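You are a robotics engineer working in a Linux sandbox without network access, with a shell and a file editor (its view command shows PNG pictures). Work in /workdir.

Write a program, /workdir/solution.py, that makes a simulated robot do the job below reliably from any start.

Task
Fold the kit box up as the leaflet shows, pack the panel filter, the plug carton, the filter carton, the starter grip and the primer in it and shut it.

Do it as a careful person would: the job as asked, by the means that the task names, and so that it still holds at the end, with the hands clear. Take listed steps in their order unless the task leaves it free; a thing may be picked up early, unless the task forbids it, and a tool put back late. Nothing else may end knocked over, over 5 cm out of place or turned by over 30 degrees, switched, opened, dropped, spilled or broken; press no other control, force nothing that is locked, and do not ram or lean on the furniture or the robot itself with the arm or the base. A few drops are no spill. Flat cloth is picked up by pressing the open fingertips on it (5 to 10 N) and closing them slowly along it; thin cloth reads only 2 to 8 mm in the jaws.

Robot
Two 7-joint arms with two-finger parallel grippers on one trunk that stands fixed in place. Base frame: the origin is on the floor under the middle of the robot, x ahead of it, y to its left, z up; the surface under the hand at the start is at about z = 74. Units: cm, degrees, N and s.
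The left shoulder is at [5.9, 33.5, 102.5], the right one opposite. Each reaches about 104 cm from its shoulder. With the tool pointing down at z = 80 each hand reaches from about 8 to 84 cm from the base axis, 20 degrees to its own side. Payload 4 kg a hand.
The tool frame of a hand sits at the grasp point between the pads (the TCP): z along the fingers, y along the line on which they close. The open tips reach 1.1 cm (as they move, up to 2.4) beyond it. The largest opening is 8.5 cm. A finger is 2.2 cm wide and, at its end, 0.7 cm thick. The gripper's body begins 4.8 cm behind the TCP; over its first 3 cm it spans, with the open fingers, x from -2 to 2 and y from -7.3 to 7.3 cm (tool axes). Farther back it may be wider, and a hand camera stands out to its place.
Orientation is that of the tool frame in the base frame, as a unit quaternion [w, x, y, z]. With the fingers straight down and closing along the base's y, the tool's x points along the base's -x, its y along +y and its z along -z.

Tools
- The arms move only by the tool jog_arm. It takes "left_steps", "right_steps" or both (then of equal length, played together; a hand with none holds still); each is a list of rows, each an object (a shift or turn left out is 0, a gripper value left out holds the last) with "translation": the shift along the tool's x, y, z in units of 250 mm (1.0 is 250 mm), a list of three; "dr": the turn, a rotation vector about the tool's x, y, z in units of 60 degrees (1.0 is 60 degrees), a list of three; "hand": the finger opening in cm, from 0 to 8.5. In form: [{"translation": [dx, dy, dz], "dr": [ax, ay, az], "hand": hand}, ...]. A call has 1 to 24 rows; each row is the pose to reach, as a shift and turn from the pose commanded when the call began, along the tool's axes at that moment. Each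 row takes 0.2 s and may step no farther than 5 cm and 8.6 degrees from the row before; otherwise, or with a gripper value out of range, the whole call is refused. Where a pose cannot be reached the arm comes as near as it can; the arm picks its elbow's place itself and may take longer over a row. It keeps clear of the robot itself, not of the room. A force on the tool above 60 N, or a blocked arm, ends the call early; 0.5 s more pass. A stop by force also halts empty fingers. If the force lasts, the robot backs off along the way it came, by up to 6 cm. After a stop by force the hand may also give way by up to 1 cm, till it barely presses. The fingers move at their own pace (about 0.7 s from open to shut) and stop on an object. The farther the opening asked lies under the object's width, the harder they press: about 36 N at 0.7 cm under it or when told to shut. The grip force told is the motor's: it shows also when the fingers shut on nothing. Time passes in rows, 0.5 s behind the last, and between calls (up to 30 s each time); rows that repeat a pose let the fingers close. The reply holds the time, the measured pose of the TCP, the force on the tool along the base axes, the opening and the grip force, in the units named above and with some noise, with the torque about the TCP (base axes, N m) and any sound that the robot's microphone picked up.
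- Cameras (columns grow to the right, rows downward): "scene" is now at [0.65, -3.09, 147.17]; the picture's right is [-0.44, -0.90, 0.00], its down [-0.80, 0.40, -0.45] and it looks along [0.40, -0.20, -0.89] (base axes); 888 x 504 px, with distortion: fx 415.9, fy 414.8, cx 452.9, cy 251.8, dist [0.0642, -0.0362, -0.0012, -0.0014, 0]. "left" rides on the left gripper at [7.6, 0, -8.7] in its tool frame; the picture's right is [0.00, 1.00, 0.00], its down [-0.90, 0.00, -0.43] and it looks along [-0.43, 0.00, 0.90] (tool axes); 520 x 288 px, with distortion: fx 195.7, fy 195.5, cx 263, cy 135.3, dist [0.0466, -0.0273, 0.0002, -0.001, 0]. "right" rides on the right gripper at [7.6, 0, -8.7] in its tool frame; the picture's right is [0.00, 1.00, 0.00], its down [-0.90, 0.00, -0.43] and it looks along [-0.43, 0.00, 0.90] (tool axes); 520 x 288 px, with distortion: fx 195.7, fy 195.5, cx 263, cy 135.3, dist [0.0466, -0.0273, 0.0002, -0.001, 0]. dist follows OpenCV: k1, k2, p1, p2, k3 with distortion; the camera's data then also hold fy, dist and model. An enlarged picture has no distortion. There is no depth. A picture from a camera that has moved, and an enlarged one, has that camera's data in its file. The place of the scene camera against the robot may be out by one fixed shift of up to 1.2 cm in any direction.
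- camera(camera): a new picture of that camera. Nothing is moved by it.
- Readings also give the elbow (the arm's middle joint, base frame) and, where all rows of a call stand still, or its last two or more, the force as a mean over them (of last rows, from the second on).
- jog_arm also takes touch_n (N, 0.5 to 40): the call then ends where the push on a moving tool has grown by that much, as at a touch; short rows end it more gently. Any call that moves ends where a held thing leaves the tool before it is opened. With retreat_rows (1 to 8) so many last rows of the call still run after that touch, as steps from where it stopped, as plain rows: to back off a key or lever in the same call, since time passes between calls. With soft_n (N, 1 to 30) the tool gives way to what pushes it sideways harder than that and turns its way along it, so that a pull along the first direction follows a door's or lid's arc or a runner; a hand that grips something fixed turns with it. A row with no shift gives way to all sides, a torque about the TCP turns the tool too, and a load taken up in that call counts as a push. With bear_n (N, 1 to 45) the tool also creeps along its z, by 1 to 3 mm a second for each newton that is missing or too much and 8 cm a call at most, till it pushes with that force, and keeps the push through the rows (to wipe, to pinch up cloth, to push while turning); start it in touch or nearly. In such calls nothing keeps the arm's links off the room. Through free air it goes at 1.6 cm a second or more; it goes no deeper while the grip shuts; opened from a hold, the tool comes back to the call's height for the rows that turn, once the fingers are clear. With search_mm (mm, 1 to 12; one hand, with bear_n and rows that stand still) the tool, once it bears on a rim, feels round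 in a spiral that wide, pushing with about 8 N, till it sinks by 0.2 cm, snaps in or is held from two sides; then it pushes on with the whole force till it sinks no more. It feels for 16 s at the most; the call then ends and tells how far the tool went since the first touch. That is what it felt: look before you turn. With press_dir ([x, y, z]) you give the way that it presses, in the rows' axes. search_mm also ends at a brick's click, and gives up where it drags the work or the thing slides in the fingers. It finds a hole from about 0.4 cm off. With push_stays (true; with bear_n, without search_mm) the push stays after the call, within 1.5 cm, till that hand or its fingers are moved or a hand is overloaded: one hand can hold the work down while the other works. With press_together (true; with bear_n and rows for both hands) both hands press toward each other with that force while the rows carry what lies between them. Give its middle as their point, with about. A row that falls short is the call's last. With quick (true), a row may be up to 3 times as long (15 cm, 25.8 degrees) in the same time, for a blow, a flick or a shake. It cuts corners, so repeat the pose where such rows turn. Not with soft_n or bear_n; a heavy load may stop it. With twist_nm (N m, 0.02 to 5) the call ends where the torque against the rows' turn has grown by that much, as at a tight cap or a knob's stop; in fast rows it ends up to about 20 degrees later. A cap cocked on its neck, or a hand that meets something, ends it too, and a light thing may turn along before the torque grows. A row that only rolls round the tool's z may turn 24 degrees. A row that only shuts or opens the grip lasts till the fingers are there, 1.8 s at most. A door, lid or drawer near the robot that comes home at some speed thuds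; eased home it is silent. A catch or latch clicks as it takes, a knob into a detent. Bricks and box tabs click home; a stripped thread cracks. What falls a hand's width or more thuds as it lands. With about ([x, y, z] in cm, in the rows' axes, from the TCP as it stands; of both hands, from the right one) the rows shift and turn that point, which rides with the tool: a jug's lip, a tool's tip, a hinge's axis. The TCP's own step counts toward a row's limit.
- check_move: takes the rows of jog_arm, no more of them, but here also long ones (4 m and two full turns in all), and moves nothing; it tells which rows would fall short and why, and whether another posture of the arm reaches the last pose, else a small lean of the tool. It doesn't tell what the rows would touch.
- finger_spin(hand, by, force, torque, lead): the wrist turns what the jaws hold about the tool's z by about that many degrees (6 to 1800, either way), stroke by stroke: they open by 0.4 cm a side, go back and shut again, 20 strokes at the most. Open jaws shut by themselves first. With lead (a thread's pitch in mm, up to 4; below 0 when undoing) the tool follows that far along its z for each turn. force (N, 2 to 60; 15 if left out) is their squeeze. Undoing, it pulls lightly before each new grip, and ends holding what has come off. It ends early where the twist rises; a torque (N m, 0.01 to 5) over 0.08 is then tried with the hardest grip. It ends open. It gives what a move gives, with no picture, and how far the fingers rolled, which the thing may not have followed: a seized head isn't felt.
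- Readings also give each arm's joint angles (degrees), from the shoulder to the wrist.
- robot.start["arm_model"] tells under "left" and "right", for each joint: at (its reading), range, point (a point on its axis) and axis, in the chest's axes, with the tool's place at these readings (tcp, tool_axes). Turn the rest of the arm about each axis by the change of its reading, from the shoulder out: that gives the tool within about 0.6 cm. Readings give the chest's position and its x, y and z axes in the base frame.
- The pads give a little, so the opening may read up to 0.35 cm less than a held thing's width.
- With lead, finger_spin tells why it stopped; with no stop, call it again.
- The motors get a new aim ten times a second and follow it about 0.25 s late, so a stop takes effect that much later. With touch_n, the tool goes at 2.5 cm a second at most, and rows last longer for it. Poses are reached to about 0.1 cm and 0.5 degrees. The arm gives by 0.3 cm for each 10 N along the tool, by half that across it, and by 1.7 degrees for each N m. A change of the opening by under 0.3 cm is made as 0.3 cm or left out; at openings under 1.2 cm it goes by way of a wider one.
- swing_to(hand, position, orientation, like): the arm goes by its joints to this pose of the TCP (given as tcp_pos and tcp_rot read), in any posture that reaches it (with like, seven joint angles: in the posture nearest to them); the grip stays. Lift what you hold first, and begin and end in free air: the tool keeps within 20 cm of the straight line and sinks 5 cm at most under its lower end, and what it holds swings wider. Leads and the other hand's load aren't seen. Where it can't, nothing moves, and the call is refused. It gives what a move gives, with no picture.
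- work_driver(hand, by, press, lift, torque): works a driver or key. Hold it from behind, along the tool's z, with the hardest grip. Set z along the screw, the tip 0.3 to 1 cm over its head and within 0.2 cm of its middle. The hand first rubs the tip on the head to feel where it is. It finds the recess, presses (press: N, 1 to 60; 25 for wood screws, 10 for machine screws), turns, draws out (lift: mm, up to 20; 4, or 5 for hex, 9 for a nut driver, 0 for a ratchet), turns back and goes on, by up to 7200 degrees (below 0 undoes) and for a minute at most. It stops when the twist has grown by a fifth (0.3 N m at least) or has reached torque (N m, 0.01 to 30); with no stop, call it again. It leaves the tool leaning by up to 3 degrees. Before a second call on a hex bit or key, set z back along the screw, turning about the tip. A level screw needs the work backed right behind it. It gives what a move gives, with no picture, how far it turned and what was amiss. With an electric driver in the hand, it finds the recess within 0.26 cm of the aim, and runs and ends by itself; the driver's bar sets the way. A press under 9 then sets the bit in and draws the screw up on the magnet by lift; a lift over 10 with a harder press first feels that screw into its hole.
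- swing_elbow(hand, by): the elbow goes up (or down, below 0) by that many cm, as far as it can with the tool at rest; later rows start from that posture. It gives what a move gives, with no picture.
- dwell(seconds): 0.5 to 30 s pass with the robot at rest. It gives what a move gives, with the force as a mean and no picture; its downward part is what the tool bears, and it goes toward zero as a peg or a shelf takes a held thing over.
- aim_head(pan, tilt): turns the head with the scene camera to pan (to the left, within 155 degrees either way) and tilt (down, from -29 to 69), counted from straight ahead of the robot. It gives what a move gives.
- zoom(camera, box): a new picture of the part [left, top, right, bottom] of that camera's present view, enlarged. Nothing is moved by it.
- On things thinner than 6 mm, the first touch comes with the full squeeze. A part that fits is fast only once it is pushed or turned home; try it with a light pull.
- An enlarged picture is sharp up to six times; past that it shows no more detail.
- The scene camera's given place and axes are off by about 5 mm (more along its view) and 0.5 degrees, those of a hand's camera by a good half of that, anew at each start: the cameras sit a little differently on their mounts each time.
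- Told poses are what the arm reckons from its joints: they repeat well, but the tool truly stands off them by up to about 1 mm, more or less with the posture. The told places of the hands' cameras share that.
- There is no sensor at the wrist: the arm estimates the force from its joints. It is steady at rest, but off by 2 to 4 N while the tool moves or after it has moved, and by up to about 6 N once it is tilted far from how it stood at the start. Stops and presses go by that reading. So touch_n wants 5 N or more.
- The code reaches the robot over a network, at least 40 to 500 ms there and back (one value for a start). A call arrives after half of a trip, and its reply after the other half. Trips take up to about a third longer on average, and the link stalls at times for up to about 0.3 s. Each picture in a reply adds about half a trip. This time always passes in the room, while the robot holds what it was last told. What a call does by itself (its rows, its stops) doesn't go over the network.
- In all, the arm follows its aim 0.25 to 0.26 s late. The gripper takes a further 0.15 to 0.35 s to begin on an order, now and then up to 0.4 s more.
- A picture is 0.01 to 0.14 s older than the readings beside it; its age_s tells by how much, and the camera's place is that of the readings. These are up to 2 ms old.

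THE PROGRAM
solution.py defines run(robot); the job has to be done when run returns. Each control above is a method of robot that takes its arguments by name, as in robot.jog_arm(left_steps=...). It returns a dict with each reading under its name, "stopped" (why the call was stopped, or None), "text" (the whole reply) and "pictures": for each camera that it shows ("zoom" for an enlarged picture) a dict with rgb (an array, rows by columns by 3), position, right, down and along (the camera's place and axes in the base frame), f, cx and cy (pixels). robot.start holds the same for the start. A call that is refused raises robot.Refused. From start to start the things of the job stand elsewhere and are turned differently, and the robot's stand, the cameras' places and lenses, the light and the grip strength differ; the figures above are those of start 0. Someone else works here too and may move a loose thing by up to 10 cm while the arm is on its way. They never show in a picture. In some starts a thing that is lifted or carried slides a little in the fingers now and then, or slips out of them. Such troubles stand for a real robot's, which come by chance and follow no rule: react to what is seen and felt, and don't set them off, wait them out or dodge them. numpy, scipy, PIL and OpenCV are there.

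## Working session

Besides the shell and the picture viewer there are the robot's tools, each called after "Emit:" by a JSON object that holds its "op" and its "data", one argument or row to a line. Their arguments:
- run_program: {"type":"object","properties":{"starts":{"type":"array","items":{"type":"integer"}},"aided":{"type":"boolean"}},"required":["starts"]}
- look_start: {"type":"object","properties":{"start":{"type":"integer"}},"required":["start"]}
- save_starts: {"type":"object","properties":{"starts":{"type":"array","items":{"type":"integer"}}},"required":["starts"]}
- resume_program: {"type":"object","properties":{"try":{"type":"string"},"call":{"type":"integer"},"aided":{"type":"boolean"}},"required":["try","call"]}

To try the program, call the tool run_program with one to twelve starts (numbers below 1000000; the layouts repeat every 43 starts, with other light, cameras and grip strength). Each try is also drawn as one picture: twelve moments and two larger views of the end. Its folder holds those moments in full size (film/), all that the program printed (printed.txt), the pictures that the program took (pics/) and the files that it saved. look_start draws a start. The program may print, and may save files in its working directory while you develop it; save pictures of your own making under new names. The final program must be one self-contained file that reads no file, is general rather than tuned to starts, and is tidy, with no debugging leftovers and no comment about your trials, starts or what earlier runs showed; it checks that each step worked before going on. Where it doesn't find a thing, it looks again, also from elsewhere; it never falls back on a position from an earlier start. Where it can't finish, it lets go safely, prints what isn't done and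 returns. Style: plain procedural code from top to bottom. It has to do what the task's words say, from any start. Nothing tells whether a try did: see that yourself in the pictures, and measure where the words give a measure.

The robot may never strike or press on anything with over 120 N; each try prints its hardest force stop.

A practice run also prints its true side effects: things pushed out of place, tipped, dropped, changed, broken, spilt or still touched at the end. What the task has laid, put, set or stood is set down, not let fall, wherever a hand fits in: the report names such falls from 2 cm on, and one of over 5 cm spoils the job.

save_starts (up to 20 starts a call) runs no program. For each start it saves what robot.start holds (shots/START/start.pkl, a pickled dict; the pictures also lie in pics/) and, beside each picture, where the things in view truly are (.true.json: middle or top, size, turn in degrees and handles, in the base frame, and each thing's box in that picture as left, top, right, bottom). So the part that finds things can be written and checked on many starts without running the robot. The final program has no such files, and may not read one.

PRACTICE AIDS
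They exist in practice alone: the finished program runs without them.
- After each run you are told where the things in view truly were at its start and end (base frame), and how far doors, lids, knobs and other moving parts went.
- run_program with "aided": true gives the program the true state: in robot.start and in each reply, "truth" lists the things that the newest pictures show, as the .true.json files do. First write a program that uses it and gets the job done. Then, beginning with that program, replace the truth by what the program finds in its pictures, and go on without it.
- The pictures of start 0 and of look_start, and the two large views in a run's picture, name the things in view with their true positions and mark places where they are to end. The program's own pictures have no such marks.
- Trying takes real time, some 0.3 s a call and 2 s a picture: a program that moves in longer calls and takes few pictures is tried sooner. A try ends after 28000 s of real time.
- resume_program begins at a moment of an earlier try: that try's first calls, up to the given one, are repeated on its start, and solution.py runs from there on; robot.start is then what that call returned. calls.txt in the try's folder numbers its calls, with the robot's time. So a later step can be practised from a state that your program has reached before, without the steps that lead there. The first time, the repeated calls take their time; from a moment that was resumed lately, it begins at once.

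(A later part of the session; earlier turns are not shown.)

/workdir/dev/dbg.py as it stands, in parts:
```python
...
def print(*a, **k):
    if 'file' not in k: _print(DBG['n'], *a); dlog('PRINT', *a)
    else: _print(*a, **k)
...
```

```bash
cd /workdir && sed -n 901,1370p solution.py
```

```text
        known['aims'][hand] = measured(hand)
        known['holding'].discard(hand)


def stow(*hands):
    """Park these hands beside the table, and bring an arm that has got twisted back to its usual posture."""
    park(*hands, where=beside_table)
    for hand in hands:
        joints = known['reading'][hand + '_joint angles']
        if abs(joints[2] - USUAL_JOINTS[2]) > 35 or abs(joints[4]) > 60 or joints[5] < 15:
            unwind(hand)


def lower(hand, goal):
    """Go down the last stretch to a pose that should be free; stop and rise again if it is not."""
    start = known['aims'][hand]
    if move(hand, [goal], step=0.5, hold=1, touch_n=9):
        move(hand, [start])
        raise RuntimeError('something is in the way of the %s hand' % hand)


# ---------------------------------------------------------------- handling the parts

def spot_parts(hand, names):
    """Note the places of those of the parts that this hand's camera shows whole. Gives their names."""
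    picture = look(hand)
    places = {name: find_part(picture, name) for name in names}
    seen = {name: place for name, place in places.items() if place is not None}
    known['parts'].update(seen)
    return list(seen)


def look_for_parts(names):
    """Find these parts with the scene camera, turning the head and then asking the hands' cameras if need be."""
    stow(*SIDE)
    missing = list(names)
    for pan in (0, 30, -30):
        if pan:
            note(known['robot'].aim_head(pan=known['pan'] + pan, tilt=60))
        picture = look('scene')
        for name in list(missing):
            place = find_part(picture, name)
            if place is not None:
                known['parts'][name] = place
                missing.remove(name)
        if not missing:
            break
    if pan:
        note(known['robot'].aim_head(pan=known['pan'], tilt=55))
        look('scene')
    for hand, x, y in ((hand, x, y) for hand in SIDE for x, y in ((known['box'][0], known['box'][1] - 7 * SIDE[hand]),
                                                                   (52, -22 * SIDE[hand]))):
        if missing:
            travel(hand, frame([x, y, TABLE + 22], headed(hand, 270)), 8.5, height=22)
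            missing = [name for name in missing if name not in spot_parts(hand, missing)]
            stow(hand)
    if missing:
        known['lost'].update({name: known['parts'].get(name, known['box']) for name in missing})
        raise RuntimeError('not found: ' + ', '.join(missing))


def obstacles(but):
    return cKDTree(np.vstack([box_points(), known['leaflet']]
                             + [part_points(name) for name in known['parts'] if name != but]))


def wrist_strain(hand, wrist):
    """By how much a place of the wrist lies too far from the shoulder, too near it or too far across the chest."""
    distance = np.linalg.norm(wrist - shoulder(hand))
    across = SIDE[hand] * wrist[1] - max(0.0, wrist[0] - 26)
    return max(0.0, distance - 71.7, 26.5 - distance, across / 2)


def stage_strain(stage, place, leading):
    """The most strain on a wrist in a stage of the work, with the box at this place and this hand leading."""
    return max(wrist_strain(hand, carry(on_table(place), [SIDE[hand] * x, y, z]))
               for hand, wrists in zip((leading, OTHER[leading]), stage['wrists']) for x, y, z in wrists)


def strain(hand, pose):
    """By how much a pose lies outside what the arm reaches with ease."""
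    wrist = carry(pose, [0, 0, -31])
    x, y, _ = wrist - shoulder(hand)
    last_joint = 183 - SIDE[hand] * np.degrees(np.arctan2(y, x)) - heading(hand, pose[:3, :3])
    return max(wrist_strain(hand, wrist), (abs(last_joint) - 145) / 5)


def plan_grasp(name, lengthwise=False):
    """The best way to take a part from above: (hand, pose, its width there, opening), or None if it is hemmed in."""
    place = known['parts'][name]
    things = obstacles(name)
    turns = range(0, 360, 30 if name == 'primer' else 90 if lengthwise else 180)
    shifts = (0,) if name in ('primer', 'starter grip') else (0, 1, -1, 2, -2)
    choices = []
    for turn, shift, pitch, slack in product(turns, shifts, (0, 15, -15), (1.8, 0.8)):
        width = 2.3 if name == 'primer' and name not in known['lost'] else PARTS[name][turn % 180 == 0]
        height = floor_under(place) + (0.55 if name == 'primer' else 0.7) + 1.1 * abs(sin(pitch))
        axes = rot([0, 0, 1], turn) @ lean(pitch, 0, (1, 0, 0))
        pose = tip([shift * (turn % 180 == 0), 0, height], axes, width, place)
        wide = min(8.5, width + slack)
        room = np.array([clearance(things, raised(pose, up), gap) - spare
                         for up, gap, spare in ((0, width, 0), (0, wide, 0), (3, wide, 0.3), (7, wide, 0.3))])
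        for hand in SIDE:
            side = heading(hand, pose[:3, :3])
            if room.min() > 0.25 * known['bumps'].count(name) - 0.05 and side < 300:
                cost = (2 * np.maximum(0, 0.6 - room).sum() + 0.4 * abs(shift) + abs(pitch) / 12 + (slack < 1)
                        + 0.2 * width + max(0, abs(side - 135) - 90) / 50 + 0.02 * SIDE[hand] * place[1]
                        + 2 * max(strain(hand, pose), strain(hand, raised(pose, 8))))
                choices.append((cost, hand, pose, width, wide))
    return min(choices, key=lambda choice: choice[0])[1:] if choices else None


def in_hand(hand, name, held):
    """Whether the hand's camera shows the part between the fingers."""
    picture = look(hand)
    shape = np.vstack([carry(measured(hand) @ held, piece) for piece in part_pieces(name)])
    mask = np.zeros(picture['light'].shape, np.uint8)
    cv2.fillPoly(mask, [cv2.convexHull(np.round(project(picture, shape)).astype(np.int32))], 1)
    return part_masks(picture, name)[0][mask > 0].mean() > 0.12 and squeeze(hand) > 2


def way_out(name):
    """The shift along the table, or along the box's floor, that gives a part the most room."""
    place, things = known['parts'][name], obstacles(name).data
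    rims, outline = cKDTree(things[np.abs(things[:, 2] - TABLE - 3) < 2.4, :2]), part_points(name)[:, :2]

    def room(shift):
        gaps = [np.minimum(rims.query(outline + t * shift[:2])[0], 2.5) for t in (0.3, 0.6, 1)]
        return sum(gap.min() + 0.3 * gap.mean() for gap in gaps) - 0.1 * np.linalg.norm(shift)

    shifts = [far * np.array([cos(a), sin(a), 0]) for far in (1.5, 3, 4.5, 6) for a in range(0, 360, 15)]
    return max((shift for shift in shifts if (floor_under(place + shift) > 0) == (floor_under(place) > 0)
                and place[0] + shift[0] > min(place[0], known['edge'] + 6)), key=room)


def flap_hand():
    """The hand that reaches the far end of the flat lid more easily."""
    far_end = carry(on_table(known['box']), [0, 30, 0])
    return min(SIDE, key=lambda hand: np.linalg.norm(far_end - shoulder(hand)))


def lid_hand():
    """The hand that swings the lid over, so chosen that the other one reaches the front wall."""
    return min(SIDE, key=lambda hand: stage_strain(STAGES['shutting'], known['box'], hand) - (hand == flap_hand()))


def steady_tray(hand):
    """Keep the tray from sliding: closed fingers, leaning well aside, press on the front wall's top."""
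    s = SIDE[hand]

    def at(z):
        return tip([6.5 * s, -7, z], lean(-45 * s, 24, (s, 0, 0)))

    travel(hand, at(10), 0)
    locate_box()
    move(hand, [at(10), at(6.8)], hold=1)
    move(hand, [at(4.9)], step=0.5, hold=2)


def drag(name):
    """Press closed fingers on a part that is hemmed in, and draw it to where it has more room."""
    place, shift, things = known['parts'][name], way_out(name), obstacles(name)
    top = carry(on_table(place), [0, 0.7 * (name == 'starter grip'), floor_under(place) + PARTS[name][2]])
    ways = [(hand, frame(top + [0, 0, reach(0)], headed(hand, side)))
            for hand in ([lid_hand()] if floor_under(place) else SIDE) for side in range(105, 256, 15)]
    hand, pose = min(ways, key=lambda way: strain(*way) - 0.1 * SIDE[way[0]] * in_box(place)[0]
                     - min(1, clearance(things, way[1], 0)))
    stow(OTHER[hand])
    if floor_under(place):
        stow(hand)
        steady_tray(OTHER[hand])
    travel(hand, raised(pose, 5), 0, hold=3)
    idle = force(hand)[2]
    if move(hand, [raised(pose, TABLE + 1.2 - top[2])], step=0.4, hold=1, touch_n=6):
        start = known['aims'][hand]
        end = frame(start[:3, 3] + shift, start[:3, :3])
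        move(hand, [start] * 4 + [end], step=0.4, hold=2, bear_n=float(max(idle + 6, 3)))
        known['aims'][hand] = measured(hand)
        known['parts'][name] = place + shift
    move(hand, [raised(known['aims'][hand], 6), (raised(known['aims'][hand], 10), 8.5)], step=1.5, hold=3)
    seen = spot_parts(hand, [name])
    stow(*SIDE)
    locate_box()
    if not seen:
        look_for_parts([name])


def pick(name, lengthwise=False):
    """Take a part and lift it a little. Gives the hand and the part's frame in the tool's."""
    hovering = None
    for _ in range(7):
        plan = plan_grasp(name, lengthwise)
        if plan is None:
            (set_aside if plan_grasp(name, lengthwise=True) else drag)(name)
            hovering = None
            continue
        hand, pose, width, wide = plan
        above = raised(pose, 8)
        if hovering == hand and np.linalg.norm(known['aims'][hand][:3, 3] - above[:3, 3]) < 2.5:
            break
        if hovering == OTHER[hand] or np.linalg.norm(known['aims'][OTHER[hand]][:2, 3] - pose[:2, 3]) < 30:
            stow(OTHER[hand])
        travel(hand, above, 8.5, hold=1)
        hovering = hand
        if name not in spot_parts(hand, [other for other in PARTS if other not in known['packed']]):
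            look_for_parts([name])
            hovering = None
    else:
        raise RuntimeError('the fingers do not get round the ' + name)
    travel(hand, above, wide, hold=2)
    move(hand, [raised(pose, 4.8)])
    if move(hand, [pose], step=0.5, hold=1, touch_n=9):
        known['bumps'].append(name)
        raise RuntimeError('the fingers meet something beside the ' + name)
    for under in np.arange(0.25, min(width - 1, 3), 0.3):
        grip(hand, width - under, hold=2)
        if squeeze(hand) >= 5:
            break
    if opening(hand) > width + 0.5:
        raise RuntimeError('more than the %s is between the fingers' % name)
    place = known['parts'].pop(name)
    yaw = np.degrees(np.arctan2(pose[1, 0], pose[0, 0])) if name == 'primer' else place[2]
    held = np.linalg.inv(pose) @ raised(on_table([*place[:2], yaw]), floor_under(place))
    known['carried'] = (hand, name, held)
    move(hand, [raised(pose, 2.9)], step=1, hold=1)
    if not in_hand(hand, name, held):
        raise RuntimeError('the %s is not in the hand' % name)
    return hand, held


def carry_to(hand, name, held, pose):
    """Carry a part to above this pose: low over the table, round the raised lid and just over the walls."""
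    box = on_table(known['box'])
    start = known['aims'][hand]
    x, y, _ = carry(np.linalg.inv(box), start[:3, 3])
    path = []
    if y > 8 and floor_under(pose[:3, 3]):
        path = [frame(carry(box, [np.sign(x) * max(abs(x), 20), back, 0]), start[:3, :3]) for back in (y, 5)]
    known['aims'][hand] = path[-1] if path else start
    path = [start] + path + flight(hand, pose, 0)[:-1]
    known['aims'][hand] = start
    over = -(start[:3, :3] @ held[:3, 3])[2]
    walls = 6.1 if any(known['folds'].values()) else 2.9
    for i, stop in enumerate(path):
        outside = np.linalg.norm(np.maximum(np.abs(in_box(stop[:3, 3])[:2]) - [9.8, 7.3], 0))
        path[i] = frame([*stop[:2, 3], TABLE + over + np.interp(outside, [7, 11], [walls, 2.9])], stop[:3, :3])
    if move(hand, path, hold=1) or squeeze(hand) < 2:
        raise RuntimeError('the %s slipped out of the hand' % name)


def put(hand, name, held, place):
    """Set the held part down at a place (or half a turn round) and take the hand up off it."""
    poses = [raised(on_table(place + [0, 0, turn]), floor_under(place)) @ np.linalg.inv(held) for turn in (0, 180)]
    things = obstacles(name)
    pose = min(poses, key=lambda pose: abs(heading(hand, pose[:3, :3]) - 150) / 100 + strain(hand, pose)
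               - 3 * min(0.2, clearance(things, pose, opening(hand) + 0.5)))
    carry_to(hand, name, held, pose)
    move(hand, [raised(pose, 3)], step=1.5, hold=1)
    move(hand, [raised(pose, -0.1)], step=0.4, hold=1, touch_n=7)
    if squeeze(hand) < 2:
        raise RuntimeError('the %s slipped out of the hand' % name)
    if floor_under(place) and measured(hand)[2, 3] > pose[2, 3] + 1.4:
        raise RuntimeError('the %s rests on something' % name)
    grip(hand, min(8.5, opening(hand) + 0.7), hold=2)
    known['carried'] = None
    known['parts'][name] = place
    move(hand, [raised(pose, 3), raised(pose, 7), (raised(pose, 11), 8.5)], step=1.5, hold=3)


def free_place(name, near, taken):
    """The nearest place on the bare table that leaves room round a part."""
    things = cKDTree(np.vstack([taken, box_points()[:, :2], known['leaflet'][:, :2]]
                               + [part_points(other)[:, :2] for other in known['parts'] if other != name]))
    places = np.array([(x, y) for x in np.arange(max(known['edge'] + 8, 34), 66, 2) for y in np.arange(-44, 45, 2)])
    costs = np.linalg.norm(places - near[:2], axis=1) + 10 * np.maximum(0, 9 - things.query(places)[0])
    costs += [100 * (floor_under([*place, 0]) > 0) for place in places]
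    return np.append(places[costs.argmin()], near[2])


def set_aside(name, taken=np.zeros((0, 2))):
    """Lay a part on a free place of the table, off the spots that are taken."""
    place = free_place(name, known['parts'][name], taken)
    hand, held = pick(name, lengthwise=True)
    put(hand, name, held, place)
    spot_parts(hand, [name])
    stow(hand)


def well_packed(name):
    """Whether a part lies near its slot and clear of where the wings and the flap go in.

    One that has fallen may lie on its side, and is then seen less exactly.
    """
    x, y, _ = carry(np.linalg.inv(on_table(known['box'])), part_points(name)).T
    off = np.linalg.norm(known['parts'][name][:2] - slot_of(name)[:2])
    return max(off - 1.2, np.abs(x).max() - 8.4, -5.5 - y.min(), y.max() - 5.7) < 0.6 * (name in known['lost'])


def pack(name):
    """Lay a part in its slot and see that it lies there."""
    locate_box()
    if name not in known['parts']:
        look_for_parts([name])
    hand, held = pick(name)
    locate_box()
    put(hand, name, held, slot_of(name))
    if name not in spot_parts(hand, [name]):
        del known['parts'][name]
    park(hand)
    if name not in known['parts'] or not well_packed(name):
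        raise RuntimeError('the %s does not lie in its place' % name)
    known['packed'].append(name)


# ---------------------------------------------------------------- making room for the work

def find_blank():
    """Turn the head until the scene camera shows the flat blank. Gives the picture."""
    for pan in (0, 25, -25):
        note(known['robot'].aim_head(pan=pan, tilt=55))
        picture = look('scene')
        known['pan'], known['box'] = pan, search_box(picture, {}, np.arange(-180, 180, 4))
        if fit_box(picture, known['box'], {})[1] > 0.4:
            return picture
    raise RuntimeError('the blank is not found')


def survey():
    """Find the blank, the parts, the leaflet and the table's edge, and true the cameras up on the blank."""
    move_both({hand: [(frame([40, -38 * SIDE[hand], TABLE + 30], known['aims'][hand][:3, :3]), 8.5)] for hand in SIDE})
    for hand in SIDE:
        unwind(hand)
    overview = find_blank()
    known['scene size'] = overview['light'].shape[::-1]
    known['leaflet'] = find_leaflet(overview)
    pictures = [look_closer(box_points(4))]
    x, y = np.clip(known['box'][:2], [44, -3], [53, 12])
    for side in (20, 190):
        views = {hand: [frame([x - nearer, y - 15 * SIDE[hand], TABLE + 23], headed(hand, side))
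                        for nearer in (0, 3, 6)] for hand in SIDE}
        move_both({hand: flight(hand, off_leaflet(views[hand]), 23) for hand in SIDE}, step=4.5, hold=2)
        pictures += [look(hand) for hand in SIDE]
    calibrate(pictures, known['box'])
    overview = placed(overview, known['mounts']['scene'])
    known['leaflet'], known['edge'] = find_leaflet(overview), find_table_edge(overview)
    look_for_parts(PARTS)


def way_to(goal):
    """Places of the box on its way to a goal. A wide turn is made on the spot, after the shift."""
    turn = goal[2] - known['box'][2]
    wide = turn if abs(turn) > 50 else 0
    return ([between(known['box'], turned(goal, -wide), t) for t in (0.25, 0.5, 0.75, 1)]
            + [turned(goal, by) for by in np.linspace(-wide, 0, 1 + int(abs(wide) / 9))[1:]])


def choose_place(stage, bother):
    """The best place for the box in a stage of the work; its present one unless another is worth the bother.

    Also gives the parts that are in the way, and the spots of the table that the box and the fingers will need.
    """
    here = known['box']
    grid = np.zeros((400, 400), np.uint8)
    frames = panel_frames((0, 0, 0), known['folds'])
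    shapes = [carry(frames[name], at_height(panel[3], 0))[:, :2] for name, panel in PANELS.items()]
    shapes += [np.array([(s * x0, y0), (s * x1, y0), (s * x1, y1), (s * x0, y1)])
               for x0, x1, y0, y1 in stage['spots'] for s in (-1, 1)]
    for shape in shapes:
        cv2.fillPoly(grid, [np.round(shape * 4 + 200).astype(np.int32)], 1)
    room = cv2.distanceTransform(1 - grid, cv2.DIST_L2, 5) / 4
    loose = [name for name in known['parts'] if name not in known['packed']]
    points = [part_points(name)[::3] for name in loose]
    owners = np.repeat(loose, [len(p) for p in points])
    points = np.vstack(points + [np.zeros((0, 3))])
    leaflet = cKDTree(known['leaflet'])
    balls = np.array([(s * x, y, z, r) for x, y, z, r in stage['balls'] for s in (-1, 1)])

    def in_the_way(place):
        near = np.zeros(len(points), bool)
        for stop, least in [(stop, 0.3) for stop in way_to(place)] + [(place, 0.6)]:
            local = carry(np.linalg.inv(on_table(stop)), points)[:, :2]
            columns, rows = np.clip(np.round(local * 4 + 200), 0, 399).astype(int).T
            near |= room[rows, columns] < least
        return sorted(set(owners[near]))

    def drawbacks(place):
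        pose = on_table(place)
        strained = min(stage_strain(stage, place, hand) for hand in SIDE)
        y, from_edge, from_robot = stage['front']
        too_near = max(known['edge'] + from_edge - carry(pose, [(-9.7, y, 0), (9.7, y, 0)])[:, 0].min(),
                       from_robot - carry(pose, [0, y, 0])[0])
        on_leaflet = (balls[:, 3] - leaflet.query(carry(pose, balls[:, :3]))[0]).max()
        return (5 * strained + 5 * max(0, too_near) + 3 * max(0, on_leaflet)
                + 0.6 * max(0, abs(place[2] + 90) - 10) + 0.5 * max(0, abs(place[1] - 5) - 9)
                + 0.1 * np.linalg.norm((place - here) * [1, 1, 0.3]) + bother * (place is not here))

    places = [here, *np.array(list(product(range(40, 57), range(-8, 19, 2), range(-105, -74, 5))), float)]
    ranked = sorted(((drawbacks(place), place) for place in places), key=lambda pair: pair[0])[:400]
    place = min(ranked, key=lambda pair: pair[0] + 4 * len(in_the_way(pair[1])))[1]
    needed = at_height(np.argwhere(grid[::4, ::4])[:, ::-1] - 50.0, 0)
    swept = np.vstack([carry(on_table(stop), needed)[:, :2] for stop in (here, *way_to(place))])
    return place, in_the_way(place), swept


def far_hand():
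    """The hand on the side that is away from the leaflet."""
    return 'left' if known['leaflet'][:, 1].mean() <= 0 else 'right'


def slide_box(goal):
    """Pinch a standing wall and slide the box along the table by it, as far as one turn of the wrist will do."""
    way = [place for place in way_to(goal) if abs(place[2] - known['box'][2]) < 110]
    hand = far_hand()
    if known['folds'].get('front wall') == 90:
        free = pinched = (0, -6.85)
        axes, shut = lean(camera=(SIDE[hand], 0, 0)), 0.7
    else:
        s = SIDE[hand if known['folds'].get(hand + ' side', 0) > 60 else OTHER[hand]]
        free, pinched, shut = (10.1 * s, 0), (9.55 * s, 0), 0
        holds = [(max(0.5, *(strain(who, tip([*pinched, 9], axes, 3.5, place)) for place in way)), who, axes)
                 for who in (hand, OTHER[hand]) for axes in (lean(), lean(camera=(0, -1, 0)))]
        _, hand, axes = min(holds, key=lambda hold: hold[0])

    def at(z):
        return tip([*free, z], axes, 3.5)

    travel(hand, at(9.6), 3.5)
    locate_box()
    move(hand, [at(9.6), at(6.2)])
    lower(hand, at(2.8))
    grip(hand, shut, hold=2)
    known['box'] = way[-1]
    move(hand, [tip([*pinched, 2.8], axes, 3.5, place) for place in way], step=1, turn=3, hold=1)
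    grip(hand, 3.5)
    move(hand, [at(7)])
    park(hand)
    locate_box()


def make_room(stage):
    """Bring the box to where the arms can do this stage, after setting aside the parts that are in the way."""
    bother = 1000 if stage == 'first side' else 1.5
    for _ in range(12):
        look_for_parts([name for name in PARTS if name not in known['packed']])
        locate_box()
        place, in_the_way, taken = choose_place(STAGES[stage], bother)
        if in_the_way:
            set_aside(in_the_way[0], taken)
        elif place is known['box']:
            return
        else:
            slide_box(place)
            bother *= 1.7
    raise RuntimeError('the box does not get to a place with room to work')


# ---------------------------------------------------------------- folding

def pin_down(hand, y, against=(0, 0)):
    """Pin the card to the table with closed fingers, leaning aside and braced against a push from one side."""
    s = SIDE[hand]
    point = squared() @ [2.5 * s, y, 0.88]
    leans = [squared() @ rot([0, 0, 1], -s * swing) @ lean(-32 * s, 0, (s, 0, 0)) for swing in (0, 15, 30, 45)]
    axes = on_table(known['box'])[:3, :3].T @ off_leaflet([tip(point + [0, 0, 5], axes) for axes in leans])[:3, :3]
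    travel(hand, tip(point + [0, 0, 9], axes), 0)
    locate_box()
    move(hand, [tip(point + [0, 0, z], axes) for z in (9, 0.6)], hold=2)
    idle, push = force(hand), np.zeros(3)
    for share in (0.5, 1, 1):
        point += (push - share * np.array([-4 * against[0], -4 * against[1], 24])) / 14
```

```bash
cd /workdir && sed -n 1371,1834p solution.py
```

```text
        move(hand, [tip(point, axes)], step=0.6, hold=2)
        push = force(hand) - idle
    known['holding'].add(hand)
    if push[2] < 15:
        raise RuntimeError('the %s hand does not bear on the card' % hand)
    move(hand, [tip(point, axes)], hold=2, bear_n=float(idle[2] + 24), press_dir=(-axes[2]).tolist(), push_stays=True)


def look_from_side(hand, y):
    """A picture of the box from a hand beside it, level with this Y."""
    s = SIDE[hand]
    travel(hand, tip([17 * s, y, 14], lean(-20 * s, 0, (s, 0, 0)), 8.5), 8.5, hold=3)
    picture = look(hand)
    park(hand)
    return picture


def bend(hand, name, along, length, top, push):
    """Fold a panel up to the angle top with the back of a finger, from where it stands, and let it spring back.

    A flat panel is first raised by friction on its edge, which may hook under the fingertip; so it is
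    then taken anew with its edge higher up on the finger.
    """
    _, point, direction, _ = PANELS[name]
    outward = np.array([-direction[1], direction[0], 0.0])
    origin = np.array([*point, 0.0]) + along * np.abs([*direction, 0])
    ahead = 110 < heading(hand, tip(origin, lean())[:3, :3]) < 290
    axes = lean(camera=(0, 1 if ahead else -1, 0) if outward[0] else (SIDE[hand], 0, 0))
    now, last = known['folds'].get(name, 0), top if top < 95 else 60

    def at(out, up):
        return tip(origin + outward * (out + 0.65) + [0, 0, up], axes)

    def along_edge(first, last, below):
        return [at(length * cos(a) - (push if a <= 40 else 1.0), max(length * sin(a) - below(a), -0.15))
                for a in (*range(0, 71, 10), top) if first <= a <= last]

    out, up = length * cos(now) + (0.55 if now < 8 else 1.0), max(length * sin(now) - 1, -0.15)
    travel(hand, at(out, 7), 0)
    move(hand, [at(out, up + 3.2)])
    lower(hand, at(out, up + 1.1))
    move(hand, [at(out, up + 1.1)], hold=1)
    origin -= np.clip(fingertip(hand) - (origin + outward * (out + 0.65) + [0, 0, up + 1.1]), -0.3, 0.3)
    move(hand, [at(out, up)], step=0.6, hold=2)
    if now < 8:
        idle = force(hand) @ outward
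        move(hand, along_edge(0, 40, lambda a: 0.15), step=0.4, hold=2)
        if force(hand) @ outward - idle < 2:
            move(hand, [at(length + 1, 4), at(length + 1, 7)])
            return
        move(hand, along_edge(50, last, lambda a: np.interp(a, [40, 80], [0.15, 0.4])), step=0.5, hold=2)
        now = known['folds'][name] = 0.6 * (last - 18)
        if top > last:
            move(hand, [at(0.5 * length + 1, 0.9 * length), at(length + 0.8, 2.5),
                        at(length + 0.8, length * sin(now) - 1)], step=1)
    radius = 0.78 * length
    over = [at(radius * cos(a) + 0.15 * sin(a), 0.15 + radius * sin(a) - 0.15 * cos(a))
            for a in (*range(90, top, 15), top) if top > last]
    if now < 32 or over:
        onward = [at(0.1 * length, 0.8 * length), *over] if over else []
        move(hand, along_edge(now - 5, last, lambda a: 1.0) + onward, step=0.5, hold=2)
    away = 1.5 if over else 2.8
    move(hand, over[::-1] + [at(1.5, 0.85 * length), at(away, 0.85 * length), at(away, 7)], step=1.2)
    known['folds'][name] = 0.6 * (min(top, 160) - 13)


def fold_up(hand, name, along, length, top, least):
    """Fold a panel over until it stays at the least angle by itself."""
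    locate_box()
    for attempt in range(4):
        if known['folds'].get(name, 0) < least:
            bend(hand, name, along, length, top, 1.0 + 0.15 * attempt + 0.2 * (length < 4.5))
            if name.endswith('side') and known['folds'].get(name, 0) > 60:
                known['folds'].update({ear: -28 for ear, panel in PANELS.items() if panel[0] == name})
            from_above = look(hand)
            park(hand)
            fold_angle([locate_box(), from_above], name, 0, 110)
    if known['folds'][name] < least:
        raise RuntimeError('the %s does not stay up' % name)


def fold_side(hand, side):
    """One hand folds a side up while the other pins the floor."""
    s = SIDE[side]
    pin_down(OTHER[hand], -4 * s * squared()[0, 1], against=(s, 0))
    fold_up(hand, side + ' side', 0, 4.9, 168, 72)
    park(OTHER[hand])


def fold_sides():
    """Fold the sides up. The first one serves as a handle to turn the box and bring it to a good place for the rest."""
    if all(known['folds'].get(side + ' side', 0) < 72 for side in SIDE):
        make_room('first side')
        fold_side(far_hand(), 'right' if in_box(shoulder(far_hand()))[0] > 0 else 'left')
    if abs(known['box'][2] + 90) > 40:
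        make_room('turning')
    for hand in SIDE:
        if known['folds'].get(hand + ' side', 0) < 72:
            make_room('walls')
            fold_side(hand, hand)


def sweep_ear(hand, end):
    """Push an ear round the side's end, then open the fingers astride the side and sweep the ear flat against it.

    The fingertips lead and stay low: a push higher up would draw the side inward and jam the ear on the floor.
    """
    s, e = SIDE[hand], 1 if end == 'back' else -1

    def at(out, beyond, tilt, z=0.9):
        return tip([s * (9.65 + out), e * (6.82 + beyond), z], lean(-s * tilt))

    def astride(beyond, z=0.8):
        return tip([s * 9.35, e * (6.82 + beyond), z], lean(0, -8 * e), 3), 3

    def behind_ear(angle):
        gap = 1.25 * abs(cos(angle)) + 1.1 * abs(sin(angle)) + 0.15
        return at(0.2 - 3.9 * sin(angle) + gap * cos(angle), 3.9 * cos(angle) + gap * sin(angle),
                  np.interp(angle, [30, 90], [22, 0]))

    travel(hand, at(3.6, 0.3, 22, 8), 0)
    move(hand, [at(3.6, 0.3, 22)])
    move(hand, [behind_ear(angle) for angle in range(-30, 61, 15)], step=1)
    move(hand, [astride(3.3)], step=0.7, hold=3)
    move(hand, [astride(-3.2)], step=1, hold=1)
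    move(hand, [astride(3.3), astride(3.6, 8)], step=1.5)
    known['folds'][f'{hand} {end} ear'] = 82


def fold_ears():
    make_room('walls')
    for hand in ('left', 'right'):
        pin_down(OTHER[hand], 0)
        for attempt in range(4):
            picture = locate_box()
            for end in ('front', 'back'):
                fold_angle([picture], f'{hand} {end} ear', -45, 110)
            undone = [end for end in ('front', 'back') if known['folds'][f'{hand} {end} ear'] < 68]
            if not undone:
                break
            if attempt == 3:
                raise RuntimeError('the %s ears do not stay in' % hand)
            for end in undone:
                sweep_ear(hand, end)
            park(hand)
        park(OTHER[hand])


def lift_front_wall(hand):
    """Pinch the standing inner wall and raise the front wall by it, so that a finger will get under it."""
    def at(angle, width):
        fold = np.array([-7.17 - 4.92 * cos(angle) - 0.64 * cos(angle + 3),
                         0.15 + 4.92 * sin(angle) + 0.64 * sin(angle + 3)])
        y, z = fold + 2.2 * np.array([sin(angle / 2), cos(angle / 2)])
        return tip([0, y, z], lean(0, -angle / 2, (SIDE[hand], 0, 0))), width

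    start = at(0, 0)[0]
    travel(hand, raised(start, 6), 4.5)
    move(hand, [start])
    grip(hand, 0)
    if opening(hand) < 0.15:
        raise RuntimeError('the inner wall is not between the fingers')
    move(hand, [at(angle, 0) for angle in range(5, 56, 10)], step=0.6, hold=1)
    move(hand, [at(angle, 0) for angle in range(45, 24, -10)], step=0.8)
    grip(hand, 4.5, hold=0)
    move(hand, [known['aims'][hand] @ frame([0, 0, -6])])
    known['folds']['front wall'] = 25
    park(hand)
    if fold_angle([locate_box()], 'front wall', 0, 80) < 14:
        raise RuntimeError('the front wall does not stay off the table')


def roll_front_wall(hand):
    """Stand the front wall up with one finger, roll the inner wall over the ears with the other, and pinch the two."""
    def at(y, z, tilt, width=8.5):
        axes = lean(0, tilt, (SIDE[hand], 0, 0))
        return tip(np.array([0, y, z]) + axes[:, 1] * np.sign(axes[1, 1]) * max(width, 1.1) / 2, axes, width), width

    travel(hand, at(-14, 7, 30)[0], 8.5, hold=2)
    move(hand, [at(-13.5, 1, 30)], hold=1)
    move(hand, [at(-11.6, 1, 30), at(-10.9, 2, 32), at(-10.1, 2.9, 34), at(-9.1, 3.8, 36), at(-7.1, 4.5, 38)],
         step=0.5, hold=1)
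    move(hand, [at(-7.1, 4.5, 38, width) for width in np.linspace(8.5, 3.5, 13)], hold=3)
    move(hand, [at(-7.4, 3.9, 30, 3.5), at(-7.4, 3, 18, 3.5)], step=0.4, turn=4, hold=1)
    move(hand, [at(-7.4, 2.6, 4, 3.5)], step=0.4, turn=4, hold=1)
    move(hand, [at(-7.35, 2.3, 0, width) for width in (3.1, 2.7, 2.3, 1.9)], step=0.4, hold=3)
    move(hand, [at(-7.35, 1.9, 0, 1.5), at(-7.35, 1.4, 0, 0.2)], step=0.3, hold=12)
    if not 0.6 < opening(hand) < 2.3:
        raise RuntimeError('the inner wall is not rolled in')


def press_tabs_home(hand):
    """Press on the inner edge of the wall that the other hand pinches, harder by steps, until both tabs have clicked.

    A finger that slides off the edge is set farther out the next time. One that presses in vain is set
    farther in, and the pinch is eased if it is hard enough to hold the inner wall back.
    """
    s = SIDE[hand]
    axes = lean(-32 * s, -10, (s, 0, 0))
    move(hand, [tip(point, axes) for point in ([2.5 * s, 3, 3], [3 * s, 2, 9], [6 * s, -6.5, 8.5])], hold=2)
    known['holding'].discard(hand)
    known['aims'][hand] = measured(hand)
    y = fingertip(OTHER[hand])[1] + 0.28
    for _ in range(3):
        move(hand, [tip([6 * s, y, 6.8], axes)], hold=2)
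        idle = force(hand)
        for z in (5.6, 4.9, 4.4, 4, 3.7, 3.4, 3.2, 3):
            move(hand, [tip([6 * s, y, z], axes)], step=0.3, hold=3)
            slid_off = fingertip(hand)[2] < 5.4
            if known['clicks'] >= 2 or slid_off or np.linalg.norm(force(hand) - idle) > 45:
                break
        move(hand, [tip([6 * s, y, 6.8], axes)], step=0.6)
        if known['clicks'] >= 2:
            return
        y += -0.3 if slid_off else 0.1
        if not slid_off and squeeze(OTHER[hand]) > 24:
            grip(OTHER[hand], 0.55, hold=4)
    raise RuntimeError('the tabs have not clicked home')


def measure_front(hand):
    """Look from the side how the front wall and the inner wall stand."""
    pictures = [locate_box(), look_from_side(hand, -11)]
    stands = [{'front wall': wall, 'wall top': top, 'inner wall': inner} for inner in range(0, 121, 8)
              for wall, top in [(wall, 0) for wall in range(0, 65, 8)] + [(wall, 25) for wall in range(30, 71, 8)]]
    fit_folds(pictures, 'inner wall', stands)
    fold_angle([locate_box(), pictures[1]], 'front wall', 0, 80)


def fold_front_wall():
    """Crease the inner wall, stand the front wall up, roll the one over the ears and click its tabs in."""
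    hand = 'left' if carry(on_table(known['box']), [0, -26, 0])[1] > 0 else 'right'
    if known['clicks'] < 2:
        if 'front wall' in known['folds']:
            measure_front(hand)
        make_room('walls')
        pin_down(OTHER[hand], 3, against=(0, -1))
        if known['folds'].get('front wall', 0) < 14:
            known['folds']['front wall'] = 0
            fold_up(hand, 'inner wall', 0, 4.72, 162, 62)
            lift_front_wall(hand)
        roll_front_wall(hand)
        press_tabs_home(OTHER[hand])
    known['folds'].update({'front wall': 90, 'wall top': 80, 'inner wall': 100, 'left side': 89, 'right side': 89,
                           'left front ear': 90, 'right front ear': 90})
    grip(hand, 3.5)
    park(*SIDE)


def on_tray(x, angle, out, up):
    """A point that lies out from the back wall's crease and up from the floor of the tray tipped by this angle."""
    return np.array([x, 7.15 - out * cos(angle) + up * sin(angle), 0.15 + out * sin(angle) + up * cos(angle)])


def tip_tray(hand):
    """Fold the back wall: with the lid pinned down, crank the tray up over that crease and let it spring back."""
    def at(angle, out):
        return tip(on_tray(2 * SIDE[hand], angle, out, 1.6) - [0, 0.65, 0], lean(camera=(SIDE[hand], 0, 0)))

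    now = known['folds'].get('back wall', 0)
    travel(hand, raised(at(now, 16.5), 6), 0)
    move(hand, [raised(at(now, 16.5), 2)])
    lower(hand, at(now, 16.5))
    move(hand, [at(angle, 13.85) for angle in np.linspace(now, 91, 16)], step=0.8, hold=2)
    move(hand, [at(angle, 14) for angle in range(85, 39, -9)] + [at(38, 17)], step=1.2)
    known['folds'].update({'back wall': 36, 'tipped': True})


def lower_tray(hand):
    """Press the tipped tray down flat, which raises the lid."""
    def at(angle):
        return tip(on_tray(3 * SIDE[hand], angle, 14, 5.1), lean())

    start = known['folds']['back wall'] + 6
    travel(hand, raised(at(start), 4), 0)
    move(hand, [at(angle) for angle in np.linspace(start, 0, 9)], step=1, hold=2)
    move(hand, [raised(at(0), 5)])
    known['folds']['tipped'] = False
    park(hand)


def fold_back_wall():
    if not known['folds'].get('tipped'):
        make_room('lid')
    holder = flap_hand()
    pin_down(holder, 20, against=(0, -1))
    for _ in range(3):
        tip_tray(OTHER[holder])
        park(OTHER[holder])
        if fold_angle([locate_box()], 'back wall', 0, 70) >= 28:
            return
    raise RuntimeError('the back wall does not stay folded')


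def fold_wings_and_flap():
    """Crease the lid's wings and flap while the lid still lies flat on the table."""
    last = flap_hand()
    for hand, name, along, top, least in ((OTHER[last], OTHER[last] + ' wing', 20, 175, 86),
                                          (last, last + ' wing', 20, 175, 86),
                                          (last, 'flap', 1.5 * SIDE[last], 86, 32)):
        if known['folds'].get(name, 0) < least:
            if OTHER[hand] not in known['holding']:
                pin_down(OTHER[hand], 20, against=(SIDE[hand], 0))
            if hand in known['holding']:
                park(hand)
            fold_up(hand, name, along, 4.13, top, least)
    park(OTHER[last])


def set_tray_down():
    locate_box()
    lower_tray(OTHER[flap_hand()])
    if fold_angle([locate_box()], 'back wall', 0, 70) < 20:
        raise RuntimeError('the tray does not stay down')
    make_room('shutting')


# ---------------------------------------------------------------- shutting

def on_lid(wall, lid, out):
    """(Y, Z) on the lid's outer face, this far out from its crease, at these angles of the back wall and the lid."""
    return (np.array([7.15, 0.15]) + 4.9 * np.array([cos(wall), sin(wall)])
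            + out * np.array([cos(wall + lid), sin(wall + lid)]) + 0.15 * np.array([sin(wall + lid), -cos(wall + lid)]))


def on_flap(lid, flap):
    """(Y, Z) on the flap's outer face, a little beyond its middle, with the back wall upright."""
    slope = 90 + lid + flap
    crease_line = on_lid(90, lid, 13.26) - 0.15 * np.array([sin(90 + lid), -cos(90 + lid)])
    return crease_line + 2.3 * np.array([cos(slope), sin(slope)]) + 0.15 * np.array([sin(slope), -cos(slope)])


def measure_lid(hand):
    """Look from the side how the back wall, the lid and the flap stand. Tells whether the lid is shut."""
    from_side = look_from_side(hand, 0)
    stands = [{'back wall': wall, 'lid': lid} for wall in range(20, 91, 5) for lid in range(0, 97, 6)]
    lid = fit_folds([from_side, look_closer(box_points(14))], 'lid', stands)
    wall = known['folds']['back wall']
    from_above = locate_box()
    stands = [{'back wall': min(90, wall + i), 'lid': lid + k} for i in range(-6, 13, 3) for k in range(-12, 19, 3)]
    if fit_folds([from_side], 'lid', stands) + known['folds']['back wall'] >= 174:
        return True
    fold_angle([from_side, from_above], 'flap', 0, 100)
    return False


def shut_lid():
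    """One hand swings the lid over while the other steadies the tray; they tuck the flap in and press the lid home."""
    park(*SIDE)
    locate_box()
    pusher = lid_hand()
    tucker, s = OTHER[pusher], SIDE[pusher]

    def pushing(point, x=0.0):
        return tip([x * s, point[0] + 1.1, point[1]], lean(-25 * s))

    def swinging(angle):
        if angle <= 90:
            return pushing(on_lid(angle, 0, 13.26) - [0, 2])
        return pushing(on_lid(90, angle - 90, np.interp(angle, [115, 145], [11, 8.5])) + [0, 0.25])

    def tucking(lid, flap, dy=0.0, dz=0.0):
        y, z = on_flap(lid, flap)
        return tip([-4 * s, y - 1.1 + dy, z + 0.15 + dz], lean(15 * s))

    def bracing(y, z):
        return tip([0, y, z], lean(), 7), 7

    steady_tray(tucker)
    first = min(known['folds']['back wall'] + known['folds'].get('lid', 0), 140) - 6
    if first < 95:
        _, back, top = carry(np.linalg.inv(on_table(known['box'])), box_points()).max(0) + 2
        travel(pusher, pushing([min(back, 20), top], 18), 0)
        move(pusher, [pushing([back, top], 6), pushing([back, on_lid(first, 0, 13.26)[1] - 1.5]), swinging(first)])
    else:
        travel(pusher, swinging(first - 5), 0)
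    angles = [*np.arange(first, 90, 6), 90, *range(95, 141, 5), 146]
    move(pusher, [swinging(angle) for angle in angles if angle >= first], step=1.2, hold=2)
    known['folds'].update({'back wall': 90, 'lid': 56, 'left back ear': 90, 'right back ear': 90})
    move(tucker, [raised(known['aims'][tucker], 1.6)], step=0.5)
    move(tucker, [tip([-13 * s, -9, 11], lean(30 * s, 0, (-s, 0, 0)))])
    move(pusher, [swinging(150)], step=1, hold=2)
    known['folds']['lid'] = 58
    locate_box()
    travel(tucker, tip([-14 * s, -9, 16], lean(15 * s)), height=15)
    move(tucker, [tucking(60, 46, dz=3)])
    move(tucker, [tucking(60, 46), tucking(62, 52)], step=0.6, hold=1)
    move(pusher, [raised(known['aims'][pusher], 5), bracing(9.5, 14), bracing(9.5, 2.5)])
    move(pusher, [bracing(8.4, 2.5)], step=0.5, hold=1)
    for lid, flap in ((63, 75), (64, 90), (66, 102), (66, 115), (70, 114), (74, 112), (78, 110)):
        move(tucker, [tucking(lid, flap)], step=0.4, hold=2)
    move(tucker, [tucking(78, 110, dz=-1.1)], step=0.4, hold=2)
    move(pusher, [bracing(9.5, 2.5), bracing(9.5, 9), (pushing([4.9, 11], 3), 0),
                  pushing(on_lid(90, 78, 7.5) + [0, 2.25], 3)])
    move(pusher, [pushing(on_lid(90, 79, 7.5) + [0, 0.15], 3)], step=0.4, hold=1)
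    move(tucker, [tucking(78, 110, dz=0.1), tucking(78, 110, -2.2, 0.2)], step=0.4, hold=1)
    move(pusher, [pushing(on_lid(90, 90, 7.5) - [0, 0.15], 3)], step=0.4, hold=3)
    move(pusher, [raised(known['aims'][pusher], 2.5)], step=0.4)
    known['folds'].update({'lid': 90, 'flap': 90, 'left wing': 90, 'right wing': 90})
    park(*SIDE)
    if not measure_lid(tucker):
        raise RuntimeError('the lid does not stay shut')


# ---------------------------------------------------------------- the job

def let_go():
    """Set down what is carried, ease off whatever is pressed or pinched, and take both hands clear."""
    if known['carried']:
        hand, name, held = known['carried']
        if squeeze(hand) > 1.5:
            put(hand, name, held, free_place(name, np.append(measured(hand)[:2, 3], 0), np.zeros((0, 2))))
        else:
            known['lost'][name] = measured(hand)[:3, 3]
        known['carried'] = None
    for hand in SIDE:
        if opening(hand) > 0.15 and (opening(hand) < 3.2 or squeeze(hand) > 1.5):
            grip(hand, min(8.5, opening(hand) + 2))
    for hand in sorted(SIDE, key=lambda hand: hand in known['holding']):
        try:
            stow(hand)
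        except RuntimeError:
            note(known['robot'].swing_elbow(hand=hand, by=20))
            pose = known['aims'][hand] = measured(hand)
            move(hand, [frame(carry(pose, [0, 0, -3]), headed(hand, heading(hand, pose[:3, :3])))])
            stow(hand)


STEPS = [('find the blank and the parts', survey), ('fold the sides up', fold_sides), ('fold the ears in', fold_ears),
         ('roll the front wall in', fold_front_wall), ('fold the back wall', fold_back_wall),
         ('fold the wings and the flap', fold_wings_and_flap), ('set the tray down', set_tray_down),
         *((f'pack the {name}', partial(pack, name)) for name in SLOTS), ('shut the lid', shut_lid)]


def begin(robot):
    known.clear()
    known.update(robot=robot, reading=robot.start, clicks=0, holding=set(), carried=None,
                 mounts={camera: np.zeros(6) for camera in ('scene', *SIDE)}, greys={}, views={},
                 folds={}, parts={}, packed=[], lost={}, bumps=[], leaflet=np.array([[200.0, 0, TABLE]]))
    known['aims'] = {hand: measured(hand) for hand in SIDE}


def work_through(steps):
    """Do the steps in their order. After any trouble the hands let go and the step begins anew, five times at most."""
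    for number, (what, step) in enumerate(steps):
        for _ in range(5):
            try:
                step()
                break
            except Exception as trouble:
                print(f'Trouble on the way to {what}: {trouble}.')
                try:
                    let_go()
                except Exception as trouble:
                    print(f'Trouble letting go: {trouble}.')
        else:
            print('Not done: ' + '; '.join(what for what, _ in steps[number:]) + '.')
            return
    print('The kit box is folded, packed and shut.')


def run(robot):
    begin(robot)
    work_through(STEPS)
```

```bash
cd /workdir && cat mk; tail -c 120 dev/f2_vis.py | cat -A | tail -5; head -c 120 dev/f3_parts.py | cat -A | head -4; head -c 100 dev/f4_move.py | cat -A | head -4; tail -c 60 dev/f3_parts.py | cat -A
```

```text
#!/usr/bin/env python3
# ./mk final | ./mk [from=RUN_START:CALL:STEP] [stop=N] [tries=N] [with=dev/x.py]
import sys,pickle,glob,base64,py_compile
o=dict(a.split('=') if '=' in a else (a,1) for a in sys.argv[1:])
s=''.join(open(f).read() for f in sorted(glob.glob('/workdir/dev/f[0-9]_*.py')))
if 'final' not in o:
    d=open('/workdir/dev/dbg.py').read()
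    if 'from' in o:
        r,n,k=o['from'].split(':'); st=pickle.load(open(glob.glob(f'/workdir/runs/{r}/**/states.pkl',recursive=True)[0],'rb'))
        kn=pickle.loads(st['snaps'][int(n)]); kn['leaflet']=st['leaflet']
        d=d.replace('RESUME = None',f"RESUME={{'n':{n},'step':{k},'known':pickle.loads(base64.b64decode({base64.b64encode(pickle.dumps(kn))!r}))}}")
    if 'stop' in o: d=d.replace('STOP = None',f"STOP = {o['stop']}")
    if 'tries' in o: d=d.replace('TRIES = 4',f"TRIES = {o['tries']}")
    s+=d+(open(o['with']).read() if 'with' in o else '')
open('/workdir/solution.py','w').write(s); py_compile.compile('/workdir/solution.py',doraise=True)
 known['box'] = place$
    known['parts'].update({name: slot_of(name) for name in known['packed']})$
    return picture$
$
$
$
$
# ---------------------------------------------------------------- finding the parts and the leaflet$
$
$
$
# ---------------------------------------------------------------- moving the hands$
$
25)$
    return xs[steps.max() + 1] if len(steps) else xs[0]$
```

```bash
cd /workdir && python3 - <<'E'
p='dev/f2_vis.py'
s=open(p).read().rstrip('\n')+'\n'
open(p,'w').write(s)
E
./mk final && python3 - <<'E'
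import re,ast
s=open('/workdir/solution.py').read()
print('triple blank runs:', len(re.findall(r'\n\n\n\n',s)))
t=ast.parse(s)
defs=[n.name for n in t.body if isinstance(n,ast.FunctionDef)]
print('unused:',[d for d in defs if len(re.findall(r'\b'+d+r'\b',s))<2])
E
diff /tmp/solution_088.py solution.py; python3 -m pyflakes solution.py 2>&1 | head
```

```text
triple blank runs: 0
unused: []
536,537d535
< 
< 
python3.13: No module named pyflakes
```

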